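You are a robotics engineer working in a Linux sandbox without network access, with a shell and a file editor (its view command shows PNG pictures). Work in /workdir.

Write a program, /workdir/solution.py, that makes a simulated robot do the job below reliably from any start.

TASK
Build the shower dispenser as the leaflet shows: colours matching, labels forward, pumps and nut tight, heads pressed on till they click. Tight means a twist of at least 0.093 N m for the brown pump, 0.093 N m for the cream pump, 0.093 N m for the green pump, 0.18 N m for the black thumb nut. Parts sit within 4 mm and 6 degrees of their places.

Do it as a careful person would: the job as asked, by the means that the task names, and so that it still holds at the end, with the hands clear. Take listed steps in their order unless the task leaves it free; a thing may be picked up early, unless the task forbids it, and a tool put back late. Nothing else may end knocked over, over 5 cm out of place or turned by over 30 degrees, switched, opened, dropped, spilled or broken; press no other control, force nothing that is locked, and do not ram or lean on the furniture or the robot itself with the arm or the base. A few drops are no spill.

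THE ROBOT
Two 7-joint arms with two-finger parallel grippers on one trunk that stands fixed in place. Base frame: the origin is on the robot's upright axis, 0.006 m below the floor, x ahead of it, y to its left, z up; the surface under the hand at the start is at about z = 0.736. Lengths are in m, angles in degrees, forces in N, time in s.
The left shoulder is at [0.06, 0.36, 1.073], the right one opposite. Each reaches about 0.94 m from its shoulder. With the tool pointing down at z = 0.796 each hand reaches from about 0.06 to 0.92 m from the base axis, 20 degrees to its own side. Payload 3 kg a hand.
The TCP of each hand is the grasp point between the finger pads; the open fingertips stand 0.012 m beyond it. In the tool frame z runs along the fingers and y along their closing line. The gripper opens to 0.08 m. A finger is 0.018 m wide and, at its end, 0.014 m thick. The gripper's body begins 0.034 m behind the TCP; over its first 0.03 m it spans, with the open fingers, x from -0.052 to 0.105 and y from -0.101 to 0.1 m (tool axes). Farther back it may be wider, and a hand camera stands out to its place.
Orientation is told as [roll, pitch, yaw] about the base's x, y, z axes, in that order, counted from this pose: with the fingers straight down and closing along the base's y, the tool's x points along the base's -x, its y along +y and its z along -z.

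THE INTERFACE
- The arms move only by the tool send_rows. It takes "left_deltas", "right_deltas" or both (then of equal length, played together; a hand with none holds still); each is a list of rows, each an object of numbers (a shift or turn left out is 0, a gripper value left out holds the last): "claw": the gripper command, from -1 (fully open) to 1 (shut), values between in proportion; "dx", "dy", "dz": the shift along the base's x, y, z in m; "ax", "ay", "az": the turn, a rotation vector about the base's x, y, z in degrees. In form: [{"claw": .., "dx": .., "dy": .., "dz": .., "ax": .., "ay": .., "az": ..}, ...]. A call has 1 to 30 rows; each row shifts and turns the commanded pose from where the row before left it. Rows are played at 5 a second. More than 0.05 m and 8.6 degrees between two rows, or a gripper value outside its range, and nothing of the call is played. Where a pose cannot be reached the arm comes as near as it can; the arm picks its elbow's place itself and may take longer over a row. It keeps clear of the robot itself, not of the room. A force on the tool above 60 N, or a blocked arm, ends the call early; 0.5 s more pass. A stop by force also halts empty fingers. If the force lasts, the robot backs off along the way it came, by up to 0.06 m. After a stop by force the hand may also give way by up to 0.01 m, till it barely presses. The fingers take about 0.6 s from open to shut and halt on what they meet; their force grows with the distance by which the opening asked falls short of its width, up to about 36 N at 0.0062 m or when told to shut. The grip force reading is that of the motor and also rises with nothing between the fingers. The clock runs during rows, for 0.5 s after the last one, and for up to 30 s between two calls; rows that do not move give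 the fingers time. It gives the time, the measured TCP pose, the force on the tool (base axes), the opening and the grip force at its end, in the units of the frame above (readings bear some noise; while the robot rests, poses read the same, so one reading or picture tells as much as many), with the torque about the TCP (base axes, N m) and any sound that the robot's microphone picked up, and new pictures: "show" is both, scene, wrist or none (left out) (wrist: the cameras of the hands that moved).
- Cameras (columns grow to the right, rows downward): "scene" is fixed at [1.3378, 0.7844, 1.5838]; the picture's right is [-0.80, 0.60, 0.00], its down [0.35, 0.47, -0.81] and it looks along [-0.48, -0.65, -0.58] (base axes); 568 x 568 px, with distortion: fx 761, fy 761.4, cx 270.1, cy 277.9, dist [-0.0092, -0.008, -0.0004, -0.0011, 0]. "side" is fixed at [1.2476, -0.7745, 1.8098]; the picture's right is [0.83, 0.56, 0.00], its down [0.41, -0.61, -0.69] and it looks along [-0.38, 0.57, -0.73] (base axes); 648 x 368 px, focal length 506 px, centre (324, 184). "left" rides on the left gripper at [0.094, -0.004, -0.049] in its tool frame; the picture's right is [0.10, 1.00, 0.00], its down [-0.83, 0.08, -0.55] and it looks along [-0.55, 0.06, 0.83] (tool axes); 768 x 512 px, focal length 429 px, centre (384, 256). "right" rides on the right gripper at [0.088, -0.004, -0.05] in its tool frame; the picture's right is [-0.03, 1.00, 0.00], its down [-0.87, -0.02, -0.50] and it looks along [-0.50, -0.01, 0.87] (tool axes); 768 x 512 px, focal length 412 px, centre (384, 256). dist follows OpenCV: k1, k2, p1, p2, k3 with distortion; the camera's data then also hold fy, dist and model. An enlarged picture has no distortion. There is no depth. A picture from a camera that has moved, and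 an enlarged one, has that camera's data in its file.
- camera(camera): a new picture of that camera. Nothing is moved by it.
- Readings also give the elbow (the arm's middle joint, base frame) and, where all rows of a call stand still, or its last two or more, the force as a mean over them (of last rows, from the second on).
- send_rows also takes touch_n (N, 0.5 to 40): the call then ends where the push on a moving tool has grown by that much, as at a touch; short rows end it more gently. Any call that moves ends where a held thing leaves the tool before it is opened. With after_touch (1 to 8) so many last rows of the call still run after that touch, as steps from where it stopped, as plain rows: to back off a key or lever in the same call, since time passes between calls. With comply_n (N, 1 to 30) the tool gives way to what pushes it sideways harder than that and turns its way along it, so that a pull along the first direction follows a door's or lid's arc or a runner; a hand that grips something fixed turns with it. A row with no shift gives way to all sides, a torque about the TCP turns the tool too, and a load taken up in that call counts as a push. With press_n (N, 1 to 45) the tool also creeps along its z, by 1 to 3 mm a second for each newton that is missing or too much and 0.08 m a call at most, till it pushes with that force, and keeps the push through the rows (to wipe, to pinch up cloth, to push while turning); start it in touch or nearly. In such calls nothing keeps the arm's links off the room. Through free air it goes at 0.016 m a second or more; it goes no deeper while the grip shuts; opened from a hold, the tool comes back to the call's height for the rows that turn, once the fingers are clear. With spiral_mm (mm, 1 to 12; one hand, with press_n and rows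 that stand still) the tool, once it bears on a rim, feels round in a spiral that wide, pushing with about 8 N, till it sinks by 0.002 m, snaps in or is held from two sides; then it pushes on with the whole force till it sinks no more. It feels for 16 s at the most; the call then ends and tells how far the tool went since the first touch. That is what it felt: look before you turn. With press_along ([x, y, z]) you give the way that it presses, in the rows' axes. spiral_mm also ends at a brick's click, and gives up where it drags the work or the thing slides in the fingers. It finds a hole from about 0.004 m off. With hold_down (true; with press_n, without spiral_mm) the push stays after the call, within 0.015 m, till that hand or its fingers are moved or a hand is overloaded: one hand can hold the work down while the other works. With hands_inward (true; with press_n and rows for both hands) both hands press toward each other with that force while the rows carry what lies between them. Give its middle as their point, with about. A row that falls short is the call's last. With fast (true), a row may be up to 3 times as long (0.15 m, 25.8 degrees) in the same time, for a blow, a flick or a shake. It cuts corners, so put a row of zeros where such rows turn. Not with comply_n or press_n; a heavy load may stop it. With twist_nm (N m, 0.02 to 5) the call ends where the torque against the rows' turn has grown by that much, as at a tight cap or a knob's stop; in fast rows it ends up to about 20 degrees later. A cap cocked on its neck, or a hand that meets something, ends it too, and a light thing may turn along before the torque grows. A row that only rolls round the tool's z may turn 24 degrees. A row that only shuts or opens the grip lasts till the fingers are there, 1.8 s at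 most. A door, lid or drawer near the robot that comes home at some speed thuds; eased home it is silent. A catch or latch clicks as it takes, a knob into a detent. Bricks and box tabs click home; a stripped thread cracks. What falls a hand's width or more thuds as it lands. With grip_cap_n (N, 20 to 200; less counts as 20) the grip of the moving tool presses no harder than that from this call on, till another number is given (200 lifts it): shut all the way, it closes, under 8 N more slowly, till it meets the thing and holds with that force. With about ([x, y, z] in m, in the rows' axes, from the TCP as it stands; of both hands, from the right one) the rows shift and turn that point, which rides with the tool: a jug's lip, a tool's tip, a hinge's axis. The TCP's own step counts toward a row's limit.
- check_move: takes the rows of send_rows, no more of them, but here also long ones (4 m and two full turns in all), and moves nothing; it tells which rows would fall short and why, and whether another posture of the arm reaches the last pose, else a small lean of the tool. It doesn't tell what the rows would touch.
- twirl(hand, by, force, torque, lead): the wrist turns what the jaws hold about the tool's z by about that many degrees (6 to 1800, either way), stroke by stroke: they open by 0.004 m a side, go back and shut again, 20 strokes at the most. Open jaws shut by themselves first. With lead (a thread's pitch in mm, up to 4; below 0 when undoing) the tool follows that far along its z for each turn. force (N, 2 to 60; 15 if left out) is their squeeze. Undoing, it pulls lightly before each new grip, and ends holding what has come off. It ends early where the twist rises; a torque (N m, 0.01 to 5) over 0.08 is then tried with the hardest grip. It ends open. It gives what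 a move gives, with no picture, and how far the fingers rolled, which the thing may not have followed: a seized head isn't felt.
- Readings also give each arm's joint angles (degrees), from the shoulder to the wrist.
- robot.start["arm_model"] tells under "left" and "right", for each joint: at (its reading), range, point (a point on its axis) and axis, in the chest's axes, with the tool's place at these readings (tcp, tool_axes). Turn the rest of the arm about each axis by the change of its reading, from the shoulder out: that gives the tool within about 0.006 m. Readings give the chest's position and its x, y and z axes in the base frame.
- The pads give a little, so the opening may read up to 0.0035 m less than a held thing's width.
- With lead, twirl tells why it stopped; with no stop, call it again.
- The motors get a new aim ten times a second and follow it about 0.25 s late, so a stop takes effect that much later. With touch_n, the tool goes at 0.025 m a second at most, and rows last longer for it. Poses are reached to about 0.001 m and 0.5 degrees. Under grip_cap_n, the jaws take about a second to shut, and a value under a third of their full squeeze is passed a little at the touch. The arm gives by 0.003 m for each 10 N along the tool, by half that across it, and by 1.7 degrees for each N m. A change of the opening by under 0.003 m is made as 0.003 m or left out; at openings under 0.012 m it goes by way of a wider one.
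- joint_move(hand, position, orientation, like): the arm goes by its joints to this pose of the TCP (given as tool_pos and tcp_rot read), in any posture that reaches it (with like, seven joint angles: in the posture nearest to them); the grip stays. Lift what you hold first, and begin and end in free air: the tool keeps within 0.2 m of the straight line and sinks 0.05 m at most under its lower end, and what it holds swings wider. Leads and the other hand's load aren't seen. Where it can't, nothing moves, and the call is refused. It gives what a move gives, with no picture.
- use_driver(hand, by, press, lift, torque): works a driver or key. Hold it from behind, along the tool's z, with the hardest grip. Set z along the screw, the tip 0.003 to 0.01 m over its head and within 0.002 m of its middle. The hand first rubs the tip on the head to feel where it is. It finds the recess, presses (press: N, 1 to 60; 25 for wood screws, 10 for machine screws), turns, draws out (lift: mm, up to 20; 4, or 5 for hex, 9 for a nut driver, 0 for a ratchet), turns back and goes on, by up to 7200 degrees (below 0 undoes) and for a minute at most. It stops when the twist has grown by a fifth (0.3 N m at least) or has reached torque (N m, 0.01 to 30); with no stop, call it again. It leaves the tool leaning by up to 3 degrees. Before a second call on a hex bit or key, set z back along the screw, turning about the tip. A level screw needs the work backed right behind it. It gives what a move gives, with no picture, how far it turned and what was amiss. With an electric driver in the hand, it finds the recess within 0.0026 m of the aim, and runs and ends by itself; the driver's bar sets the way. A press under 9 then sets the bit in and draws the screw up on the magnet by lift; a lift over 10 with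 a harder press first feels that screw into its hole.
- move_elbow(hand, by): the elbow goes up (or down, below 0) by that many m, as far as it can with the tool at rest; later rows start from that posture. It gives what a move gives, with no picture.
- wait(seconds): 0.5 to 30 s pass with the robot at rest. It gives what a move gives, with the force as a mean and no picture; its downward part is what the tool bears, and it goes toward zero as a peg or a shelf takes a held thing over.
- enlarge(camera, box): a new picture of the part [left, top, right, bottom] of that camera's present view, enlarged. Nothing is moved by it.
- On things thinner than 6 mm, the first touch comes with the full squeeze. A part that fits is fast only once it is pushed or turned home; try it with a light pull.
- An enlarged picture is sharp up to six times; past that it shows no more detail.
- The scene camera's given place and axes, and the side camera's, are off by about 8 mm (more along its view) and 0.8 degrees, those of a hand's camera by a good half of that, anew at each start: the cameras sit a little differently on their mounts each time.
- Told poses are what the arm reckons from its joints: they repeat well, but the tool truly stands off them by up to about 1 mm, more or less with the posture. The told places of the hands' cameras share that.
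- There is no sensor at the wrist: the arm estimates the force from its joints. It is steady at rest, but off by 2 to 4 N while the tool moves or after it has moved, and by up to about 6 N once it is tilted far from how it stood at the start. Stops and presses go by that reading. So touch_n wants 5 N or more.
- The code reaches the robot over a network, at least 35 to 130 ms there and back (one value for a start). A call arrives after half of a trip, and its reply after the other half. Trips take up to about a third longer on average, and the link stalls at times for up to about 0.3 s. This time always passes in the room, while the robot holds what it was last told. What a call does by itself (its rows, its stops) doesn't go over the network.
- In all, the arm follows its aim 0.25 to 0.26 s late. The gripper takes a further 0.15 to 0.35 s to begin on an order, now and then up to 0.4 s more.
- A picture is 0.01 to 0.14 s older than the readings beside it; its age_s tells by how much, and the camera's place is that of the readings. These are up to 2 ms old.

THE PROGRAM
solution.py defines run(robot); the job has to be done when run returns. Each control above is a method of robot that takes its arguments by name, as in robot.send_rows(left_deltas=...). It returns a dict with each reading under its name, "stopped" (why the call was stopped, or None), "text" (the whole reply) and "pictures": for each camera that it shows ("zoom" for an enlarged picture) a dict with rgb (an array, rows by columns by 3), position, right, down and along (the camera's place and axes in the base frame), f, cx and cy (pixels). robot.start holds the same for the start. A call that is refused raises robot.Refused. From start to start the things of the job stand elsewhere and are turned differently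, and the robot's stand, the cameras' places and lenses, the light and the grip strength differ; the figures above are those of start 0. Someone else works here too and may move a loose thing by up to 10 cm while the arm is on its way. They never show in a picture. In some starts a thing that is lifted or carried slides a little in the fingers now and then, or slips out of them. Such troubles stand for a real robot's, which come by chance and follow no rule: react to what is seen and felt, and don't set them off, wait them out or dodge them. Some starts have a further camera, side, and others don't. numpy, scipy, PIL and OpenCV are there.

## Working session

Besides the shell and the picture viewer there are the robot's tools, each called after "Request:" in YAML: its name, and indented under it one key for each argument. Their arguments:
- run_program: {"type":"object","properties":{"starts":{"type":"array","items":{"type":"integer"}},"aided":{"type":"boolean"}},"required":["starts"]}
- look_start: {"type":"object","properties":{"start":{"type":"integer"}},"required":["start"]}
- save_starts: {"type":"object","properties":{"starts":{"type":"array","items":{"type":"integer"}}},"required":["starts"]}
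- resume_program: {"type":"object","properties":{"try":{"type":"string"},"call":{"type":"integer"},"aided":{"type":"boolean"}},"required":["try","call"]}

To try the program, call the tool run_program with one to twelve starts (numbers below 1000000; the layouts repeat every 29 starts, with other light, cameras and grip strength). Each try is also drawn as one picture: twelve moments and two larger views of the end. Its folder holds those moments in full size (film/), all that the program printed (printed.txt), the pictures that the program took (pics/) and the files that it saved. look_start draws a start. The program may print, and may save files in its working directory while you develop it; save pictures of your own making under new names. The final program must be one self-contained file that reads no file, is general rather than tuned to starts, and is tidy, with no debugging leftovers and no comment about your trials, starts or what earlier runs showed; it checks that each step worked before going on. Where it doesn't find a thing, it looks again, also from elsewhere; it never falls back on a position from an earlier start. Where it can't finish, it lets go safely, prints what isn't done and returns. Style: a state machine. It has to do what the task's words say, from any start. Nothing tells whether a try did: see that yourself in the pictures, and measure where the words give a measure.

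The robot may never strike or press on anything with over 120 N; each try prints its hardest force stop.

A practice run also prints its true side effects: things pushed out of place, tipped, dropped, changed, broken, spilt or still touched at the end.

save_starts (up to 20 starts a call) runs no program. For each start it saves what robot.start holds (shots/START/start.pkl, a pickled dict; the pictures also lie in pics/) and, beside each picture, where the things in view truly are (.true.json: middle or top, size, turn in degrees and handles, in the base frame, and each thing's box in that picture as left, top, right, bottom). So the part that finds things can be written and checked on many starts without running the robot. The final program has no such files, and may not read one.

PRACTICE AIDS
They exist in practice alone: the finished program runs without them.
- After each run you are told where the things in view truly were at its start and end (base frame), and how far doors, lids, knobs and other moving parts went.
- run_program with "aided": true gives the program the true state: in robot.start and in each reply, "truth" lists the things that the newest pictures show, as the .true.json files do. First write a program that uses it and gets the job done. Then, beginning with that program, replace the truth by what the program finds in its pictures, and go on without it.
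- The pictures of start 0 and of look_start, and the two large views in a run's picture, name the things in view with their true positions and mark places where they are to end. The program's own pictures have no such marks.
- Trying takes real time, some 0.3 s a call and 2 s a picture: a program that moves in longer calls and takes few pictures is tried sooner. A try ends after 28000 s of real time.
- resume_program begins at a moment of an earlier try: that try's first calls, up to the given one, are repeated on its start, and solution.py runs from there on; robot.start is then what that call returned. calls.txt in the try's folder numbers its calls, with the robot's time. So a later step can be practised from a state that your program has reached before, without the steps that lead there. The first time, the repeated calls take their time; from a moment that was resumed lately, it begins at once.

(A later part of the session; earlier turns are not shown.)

View /workdir/v/a.png

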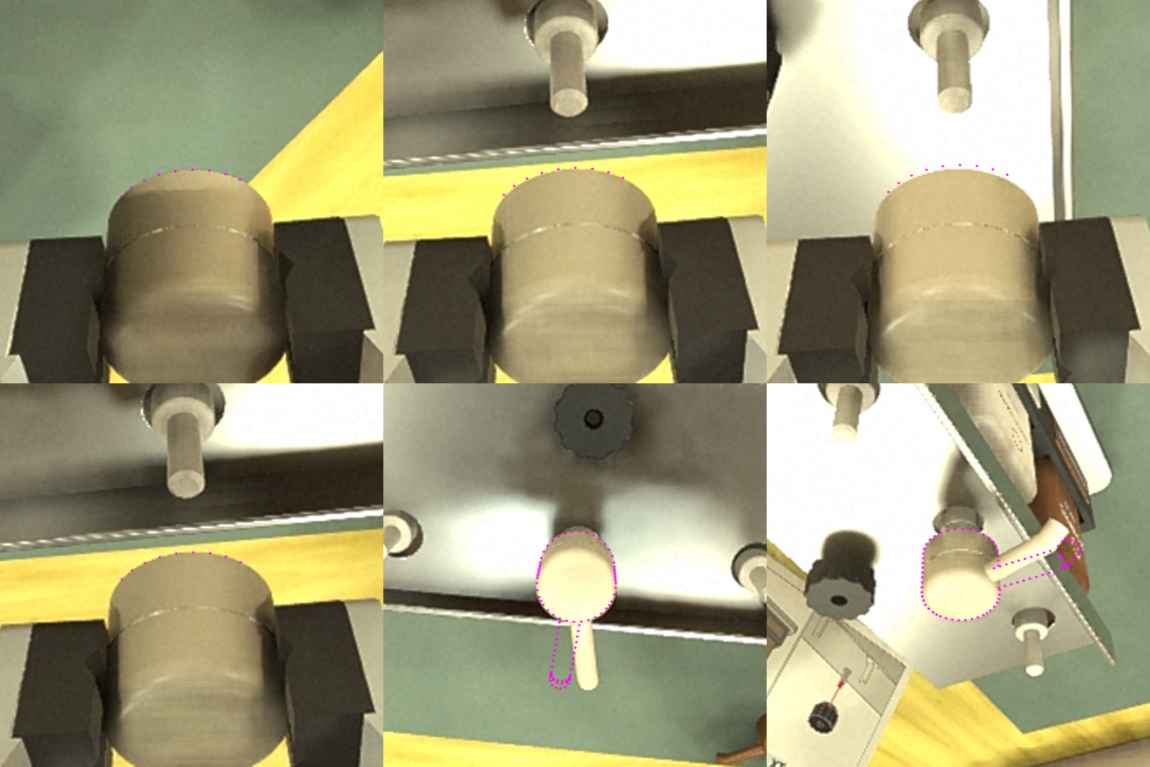

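```bash
cd /workdir; wc -l src/*.py; cat src/d_scene.py
```

```text
   277 src/a_geometry.py
   124 src/b_models.py
   409 src/c_vision.py
   379 src/d_scene.py
   465 src/e_arm.py
   575 src/f_plan.py
   542 src/g_job.py
  2771 total
from c_vision import *
# ---------------------------------------------------------------- the scene

class Obstacles:
    """Points to keep clear of, above a ground whose height is given by a function."""

    FAR = 0.025

    def __init__(self, points, ground=lambda points: -1):
        self.points, self.ground = points, ground
        self.tree = cKDTree(points, balanced_tree=False, compact_nodes=False)

    def close_by(self):
        """The same obstacles, quicker to ask since gaps are told only up to a few millimetres."""
        other = copy.copy(self)
        other.FAR = 6 * MM
        return other

    def gaps(self, centres, radii):
        """The least gap that each group of balls leaves."""
        distance = self.tree.query(centres, distance_upper_bound=np.max(radii) + self.FAR, eps=0.02)[0]
        return (np.minimum(distance, centres[..., 2] - self.ground(centres)) - radii).min(-1, initial=self.FAR)


class Part(Body):
    """A loose part of the kit. Its pose is None while it is not known where it is."""

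    def __init__(self, kind, colour, shape):
        super().__init__(shape)
        self.kind, self.colour, self.name = kind, colour, f"{colour} {kind}"
        self.round, self.faced = kind in ("pump", "nut"), kind != "bottle"
        self.handled = self.fastened = self.done = self.sought = False
        self.tries, self.last_seen, self.hope = 0, None, None
        self.clarity = 0.45 if self.name == "green head" else 0.62
        self.core = (shape.solids[0].min(0) + shape.solids[0].max(0)) / 2

    @property
    def centre(self):
        return apply(self.pose, self.core)

    def lose(self):
        self.last_seen, self.pose = self.centre, None

    def lies(self):
        """The orientations in which the part can rest, as poses that put its core at the origin."""
        side = turn(X, 90)
        ways = {"bottle": [(np.eye(4), 90, 10), (side, 360, 10), (turn(X, 55), 360, 15)],
                "pump": [(side, 360, 6), (turn(X, 79), 360, 6), (np.eye(4), 1, 1)],
                "plate": [(np.eye(4), 360, 4), (turn(X, 171), 360, 4)],
                "nut": [(np.eye(4), 1, 1), (side, 180, 20)],
                "head": [(way, 360, 15) for way in [*turn(X, [0, -25, 25, 180]), *side @ turn(Z, [-76, 76])]]}
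        turns = [turn(Z, np.arange(0, span, step)) @ way for way, span, step in ways[self.kind]]
        return np.concatenate(turns) @ shift(-self.core)


class Scene:
    """What is known about the things on the table."""

    def __init__(self):
        self.fixture = self.holder = self.leaflet = self.basket = None
        self.parts, self.order = {}, COLOURS
        self.random, self.mishaps, self.eased = np.random.default_rng(0), [], []

    @property
    def furniture(self):
        return [body for body in (self.fixture, self.holder, self.leaflet, self.basket) if body]

    def furnish(self, fixture, scale):
        self.fixture = Body(Shape(*bench_pieces(), scale, spacing=4, grain=3), fixture.pose)
        self.holder = Body(Shape(*holder_pieces(), scale, spacing=3, grain=3), fixture.pose)
        self.unit = scale * MM
        self.table = fixture.pose @ shift(-Z * BOARD_DEPTH * self.unit)
        for kind, make in PART_SHAPES.items():
            shape = make(scale)
            for colour in {"plate": ["steel"], "nut": ["black"]}.get(kind, COLOURS):
                self.parts[kind, colour] = Part(kind, colour, shape)

    def at(self, millimetres):
        """Points of the fixture."""
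        return apply(self.fixture.pose, np.asarray(millimetres) * self.unit)

    def seat(self, part):
        """The pose of a part in the finished dispenser."""
        if part.kind in ("plate", "nut"):
            point = {"plate": [0, POCKETS[1, 1], POST[2]], "nut": POST + Z * PLATE}[part.kind]
        else:
            point = POCKETS[self.order.index(part.colour)] + Z * SEAT_HEIGHTS[part.kind]
        return self.holder.pose @ shift(np.array(point) * self.unit)

    def misfit(self, part):
        """How far a part is beside its seat and above it, in millimetres, and by how many degrees it is turned."""
        local = inverse(self.seat(part)) @ part.pose
        point = (POST[1] - POCKETS[1, 1]) * Y * (part.kind == "plate")
        offset = apply(local, point * self.unit) / self.unit - point
        return norm(offset[:2]), offset[2], max(tilt(local), 0 if part.round else abs(heading(local[:3, 0])))

    def bodies(self, without=()):
        bodies = *self.furniture, *self.parts.values()
        return [body for body in bodies if body.pose is not None and body not in without]

    def loose(self):
        return [part for part in self.parts.values() if part.pose is not None and not part.done]

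    def supposing(self, places):
        """A copy of the scene in which some parts have these other places, or none."""
        other = copy.copy(self)
        other.parts = {key: copy.copy(part) if part in places else part for key, part in self.parts.items()}
        for part, place in places.items():
            other.parts[part.kind, part.colour].pose = place
        return other

    def holds(self, point):
        """Whether a point lies over the holder or a hole of the rack."""
        over_holder = (np.abs(apply(inverse(self.holder.pose), point)[:2]) < np.array([95, 45]) * self.unit).all()
        return over_holder or norm(self.at(RACK_HOLES) - point).min() < 0.015

    def dread(self, tools):
        """A cost for tool poses like those at which something has gone wrong; infinite if that happened twice."""
        count = sum(np.exp(-apart(tools, mishap, 0.03, 25) ** 2) for mishap in self.mishaps if tools.size)
        return np.where(count > 1.4, np.inf, 1.2 * count)

    def ground(self, points, overhang=0):
        """The height of the board, for points up to so many millimetres beyond its edge, or else of the table."""
        if self.fixture is None:
            return TABLE_HEIGHT + 0.29
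        x, y = np.moveaxis((points - self.fixture.pose[:3, 3]) @ self.fixture.pose[:3, :2] / self.unit, -1, 0)
        inside = (np.abs(x) < BOARD_X[1] + overhang) & (y > BOARD_Y[0] - overhang) & (y < BOARD_Y[1] + overhang)
        return np.where(inside, self.fixture.pose[2, 3], self.table[2, 3])

    def obstacles(self, without=()):
        skins = [apply(body.pose, body.shape.skin) for body in self.bodies(without)]
        return Obstacles(np.vstack(skins + [np.zeros((1, 3))]), self.ground)

    def clearance(self, points, without=(), most=0.015):
        """The least gap from each group of points to the bodies; below zero where it sinks into one."""
        return np.min([body.clearances(points, most).min(-1) for body in self.bodies(without)], axis=0)

    def balance(self, view):
        if self.fixture is None:
            return view
        board = self.at(box(np.linspace(*BOARD_X, 90), np.linspace(*BOARD_Y, 36), [2]))
        wood = self.at(box(np.linspace(-400, 400, 60), (-260, -230, -200, -185, 125, 140, 155), [2 - BOARD_DEPTH]))
        view.balance(*(spots[view.sees(spots, self.bodies())] for spots in (board, wood)))
        return view

    # -- finding parts

    def tint(self, colour, points, views, others, doubt=0.1):
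        """How surely each point shows this colour in all views that see it."""
        total = count = 0
        for view in views:
            seen = view.sees(points, others)
            total, count = total + seen * np.sqrt(view.shows(colour, points)), count + seen
        return (total / (count + doubt)) ** 2

    def seeds(self, part, views, near, radius):
        """Places where the part may rest, since its colour stands out just above them; the likeliest first."""
        size, height = {"bottle": (0.02, 0.024), "plate": (0.04, 0.004)}.get(part.kind, (0.01, 0.012))
        step, others = size / 2.5, self.bodies([part])
        span = np.arange(-radius, radius, step)
        cells = box(span, span, [0]) + near
        cells[:, 2] = self.ground(cells, 45 * (part.kind == "plate"))
        tint = np.zeros(len(cells))
        local = np.abs(apply(inverse(self.table), cells)[:, :2]) / [0.42, 0.26]
        remoteness = np.clip(local.max(1), 1, None)
        close = (local < [1.6, 1.35]).all(1)
        tint[close] = self.tint(part.colour, cells[close] + height * Z, views, others, 1.0)
        tint = tint.reshape(len(span), -1)
        blob = ndimage.gaussian_filter(tint, 1.3) - 0.9 * ndimage.gaussian_filter(tint, 5)
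        peaks = np.flatnonzero((blob == ndimage.maximum_filter(blob, 7)) & (blob > 0.025))
        seeds = list(cells[peaks[np.argsort(-blob.ravel()[peaks] / remoteness[peaks] ** 3)]])
        perches = list(self.at(RACK_HOLES + Z * TUBE_END)) * (part.kind == "pump")
        if part.handled:
            tops = thinned(self.obstacles([part, self.leaflet, self.basket]).points, 0.006)
            tops = tops[(tops[:, 2] > self.ground(tops) + 0.01) & (norm((tops - near)[:, :2]) < radius)]
            tint = self.tint(part.colour, tops + height * Z, views, others, 1.0)
            perches += list(thinned(tops[np.argsort(-tint)[:min(30, (tint > 0.15).sum())]], 0.03)[:3])
        return seeds[:1] + perches + seeds[1:24]

    def lift(self, part):
        """How far the part is above the ground."""
        corners = apply(part.pose, part.shape.corners)
        return np.percentile(corners[:, 2] - self.ground(corners), 3)

    def sunk(self, part, place, depth):
        """Whether a part at this place would be that deep in the furniture or in what is already built."""
        if part.kind == "bottle" and self.holds(place[:3, 3]):
            return False
        return self.clearance(apply(place, part.shape.solids[0]), [part] + self.loose()) < -depth

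    def credit(self, part, views):
        """How well the views bear out the part's outline and colour at its pose."""
        if self.lift(part) < -5 * MM or self.sunk(part, part.pose, 4.5 * MM):
            return 0
        others, solid = self.bodies([part]), part.shape.solids[0]
        inner = apply(part.pose, part.core + 0.6 * (solid - part.core)[::len(solid) // 40 + 1])
        sights = np.array([view.sees(inner, others) for view in views])
        seen, lone = sights.any(0), sights.any(1).sum() < min(2, len(views))
        tint = self.tint(part.colour, inner[seen], views, others).mean() if seen.any() else 0
        return agreement(part, views, others) * min(1 - 0.25 * lone, 0.4 + 1.5 * tint, 0.6 + seen.mean())

    def bore_shows(self, head, views):
        """Whether the upper end of a head is dark in its middle, as its underside is."""
        end = (HEAD + 0.5 if tilt(head.pose) < 90 else -0.5)
        points = apply(head.pose, np.vstack([ring(1, end, sides=8), ring(7, end, sides=8)]) * self.unit)
        lights = [view.hues(points)[0] for view in views if view.sees(points, self.bodies(), 0).all()]
        return sum(np.median(light[8:]) - light[:8].mean() - 0.2 for light in lights) > 0

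    def seems_flipped(self, part, views):
        """Whether a head or the nut, whose outlines hardly tell it, lies the other way up than supposed."""
        upward = part.pose[2, 2]
        if part.kind == "head" and abs(upward) > 0.7:
            return self.bore_shows(part, views) == (upward > 0)
        return part.kind == "nut" and abs(upward) > 0.95 and 2.8 * MM < -upward * self.lift(part) < 7 * MM

    def refine(self, part, guess, views):
        """Fits the part from a close guess. Gives its credit and its pose."""
        part.pose, others = guess, self.bodies([part])
        fit(part, views, (4, 2.5, 1.5), others)
        if self.seems_flipped(part, views):
            part.pose = part.pose @ about(part.core, turn(Y, 180))
            fit(part, views, (4, 2.5, 1.5), others)
        return self.credit(part, views), part.pose

    def settle(self, part, guess, views):
        """Like refine(), from a rough guess."""
        for blur in (4 * MM, 3 * MM):
            spins = self.random.normal(size=(60, 3)) * 2.2 * blur / part.shape.radius * (np.arange(60) > 0)[:, None]
            poses = about(apply(guess, part.core), pose(Rotation.from_rotvec(spins).as_matrix())) @ guess
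            guess = likeliest(part.shape, poses, box(*[np.arange(-2, 3) * 0.7 * blur] * 3), views,
                              self.bodies([part]), blur)
        return self.refine(part, guess, views)

    def guesses(self, part, seed, views):
        """The three best poses for a part that rests near the seed, each with its score."""
        lies, found = part.lies(), []
        blur, count = {"bottle": (4.5 * MM, 7), "plate": (5 * MM, 14)}.get(part.kind, (3 * MM, 4))
        moves = box(*[np.arange(-count, count + 1) * blur] * 2, [0])
        poses = shift(seed - np.outer(apply(lies, part.shape.corners)[..., 2].min(1), Z)) @ lies
        scores = likeness(part.shape, poses, moves, views, self.bodies([part]), blur)
        for _ in range(3):
            which, move = np.unravel_index(scores.argmax(), scores.shape)
            found.append((scores[which, move], shift(moves[move]) @ poses[which]))
            scores[norm(difference(poses, poses[which])[:, 3:]) < 0.7] = 0
        return [(score, place) for score, place in found if not self.sunk(part, place, 0.01)]

    def find(self, part, views):
        """Seeks a part: round where it should be, or else all over the table. Tells whether it was found."""
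        before, found = part.pose, [(0.7 * part.clarity, None)]
        seeds = self.seeds(part, views, *((self.fixture.middle, 0.65) if before is None else (part.centre, 0.15)))
        if before is not None:
            credit, place = self.refine(part, before, views)
            found.append((credit + 0.04, place))
        if part.handled and found[-1][0] < part.clarity:
            found += [self.refine(part, shift(rise * MM * Z) @ self.seat(part), views) for rise in (0, 5, 10)]
        for first in range(0, len(seeds), 4):
            guesses = [guess for seed in seeds[first:first + 4] for guess in self.guesses(part, seed, views)]
            guesses.sort(key=lambda guess: -guess[0])
            found += [self.settle(part, guess, views) for score, guess in guesses[:4]
                      if score > max(0.8 * guesses[0][0], 0.2)]
            if max(credit for credit, _ in found) > part.clarity:
                break
        part.pose = max(found, key=lambda item: item[0])[1]
        if before is not None:
            part.last_seen = apply(before, part.core)
        if part.kind == "bottle":
            self.keep_face(part, before)
        if part.pose is not None and part.kind != "pump" and abs(self.lift(part)) < 3 * MM \
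                and np.radians(tilt(part.pose)) * part.shape.radius < 3 * MM:
            part.pose = about(part.centre, swing(part.pose[:3, 2], Z)) @ part.pose
            part.pose = shift(-Z * self.lift(part)) @ part.pose
        return part.pose is not None

    def follow(self, body, views, riders=()):
        """The step by which a body that slides on the table, with its riders, has moved from where it should be."""
        def tried(start, reaches, freedom, doubt):
            body.move(difference(before, start), riders)
            fit(body, views, reaches, others, freedom, riders=riders)
            found = agreement(body, views, others) - doubt, body.pose
            body.move(difference(body.pose, before), riders)
            return found

        others, before = self.bodies([body]), body.pose
        places = [(max(agreement(body, views, others), 0.4), before), tried(before, (4, 2.5, 1.5), NUDGED, 0)]
        if places[-1][0] < 0.55 and any(view.sees(apply(before, body.shape.points)).mean() > 0.3 for view in views):
            places.append(tried(before, (25, 15, 8, 4, 2), LEVEL, 0.15))
            if places[-1][0] < 0.55 and body is self.holder:
                places.append(tried(self.scan(body, views, self.bodies([body, *riders])), (10, 6, 4, 2), LEVEL, 0.15))
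        return difference(before, max(places, key=lambda item: item[0])[1])

    @staticmethod
    def scan(body, views, others):
        """A rough pose for a body that has been moved by up to a hand's width."""
        turns, found = about(body.middle, turn(Z, np.arange(-40, 41, 5))) @ body.pose, []
        moves = box(*[np.arange(-3, 4) * 6 * MM] * 2, [0])
        for offset in box(*[np.arange(-2, 3) * 42 * MM] * 2, [0]):
            scores = likeness(body.shape, shift(offset) @ turns, moves, views, others, 4 * MM)
            which, move = np.unravel_index(scores.argmax(), scores.shape)
            found.append((scores.max(), shift(offset + moves[move]) @ turns[which]))
        return max(found, key=lambda item: item[0])[1]

    def riders(self, body):
        """What stands on a piece of furniture and goes along when that slides."""
        built = [part for part in self.parts.values() if part.done]
        if body is not self.fixture:
            return built if body is self.holder else []
        lying = [part for part in self.loose() if self.lift(part) < 0.01]
        return [self.holder] + built + [part for part in lying if self.ground(part.centre) > self.table[2, 3]]

    def track(self, views):
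        """Follows the board and the holder, which slide when they are pushed."""
        self.fixture.move(self.follow(self.fixture, views), self.riders(self.fixture))
        self.holder.move(self.follow(self.holder, views, self.riders(self.holder)), self.riders(self.holder))

    def opening(self, part):
        """A point just over the neck, stem or stud that takes a part."""
        if part.kind in ("plate", "nut"):
            return apply(self.holder.pose, np.r_[POST[:2], STUD_TOP + 2] * self.unit)
        height = MOUTH if part.kind == "pump" else SEAT_HEIGHTS["pump"] + STEM_TOP
        return apply(self.seat(self.parts["bottle", part.colour]), (height + 3) * Z * self.unit)

    def sight_seat(self, part, views):
        """The seat of a part in the hand, shifted to where the views show the neck, stem or stud that takes it."""
        scene = self.supposing({part: None})
        scene.track(views)
        if part.kind == "bottle":
            return self.seat(part)
        taker = self.parts.get(({"pump": "bottle", "head": "pump"}.get(part.kind), part.colour))
        mate = Body(taker.shape, self.seat(taker)) if taker else Body(stud_shape(self.unit / MM), self.holder.pose)
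        before = mate.middle
        fit(mate, views, (3, 2, 1, 0.6), scene.bodies([taker or self.holder]), SHIFTED)
        return shift((mate.middle - before) * [1, 1, 0]) @ self.seat(part)

    def review(self, views, subject):
        """Follows whatever else has moved, among the things that these views of a subject show well."""
        self.track(views)
        for part in (part for part in self.loose() if part is not subject):
            skin, others = apply(part.pose, part.shape.skin[::20]), self.bodies([part])
            in_view = all(view.sees(skin, others).mean() > 0.7 for view in views)
            if in_view and self.credit(part, views) < 0.6 * part.clarity:
                self.find(part, views)

    # -- print and colours

    def read_order(self, views):
        """Which colour goes into which pocket, by the tags on the holder's front."""
        tags = [apply(self.holder.pose, box(x + np.linspace(-20, 20, 9), [TAG_Y], (16, 31)) * self.unit)
                for x in POCKETS[:, 0]]
        tints = {colour: [self.tint(colour, tag, views, self.bodies()).mean() for tag in tags] for colour in COLOURS}
        self.order = max(itertools.permutations(COLOURS),
                         key=lambda order: sum(tints[colour][k] for k, colour in enumerate(order)))

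    @staticmethod
    def keep_face(bottle, before):
        """A bottle's label is still known to be on the same face only if the bottle is much where it was."""
        bottle.faced &= before is not None and bottle.pose is not None
        if bottle.faced:
            ways = bottle.pose @ turn(Z, SQUARE)
            changes = apart(ways, before, 0.015, 23)
            bottle.pose, bottle.faced = ways[changes.argmin()], bool(changes.min() < 1)

    def read_label(self, bottle, views):
        """Turns a bottle's frame to where its label is. Gives the normals of the faces that are still in doubt."""
        faces, strengths = bottle.pose @ turn(Z, SQUARE), np.full(4, np.nan)
        heights = np.add.outer(LABEL_ROWS, np.add.outer((-1.5, 0, 1.5), (-0.7, 0, 0.7)))
        patch = box(np.arange(-13, 13, 0.5), [-BOTTLE_HALF], heights.ravel()) * self.unit
        for (k, face), view in itertools.product(enumerate(faces), views):
            points = apply(face, patch)
            facing = angle(view.eye - points.mean(0), -face[:3, 1]) < 68
            if facing and view.sees(points[::37], self.bodies([bottle])).all():
                light = view.hues(points)[0].reshape(-1, *heights.shape).mean((0, 3))
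                below, name, above = light * (-4 if bottle.colour == "cream" else 1)
                strengths[k] = np.fmax(strengths[k], (name - np.maximum(below, above)).max())
        unseen = np.isnan(strengths)
        if (strengths > 0.1).any() or unseen.sum() <= 1:
            bottle.pose, bottle.faced = faces[np.where(unseen, 0.1, strengths).argmax()], True
        elif not unseen[0]:
            bottle.faced = False
        return -faces[unseen & (not bottle.faced), :3, 1]
```

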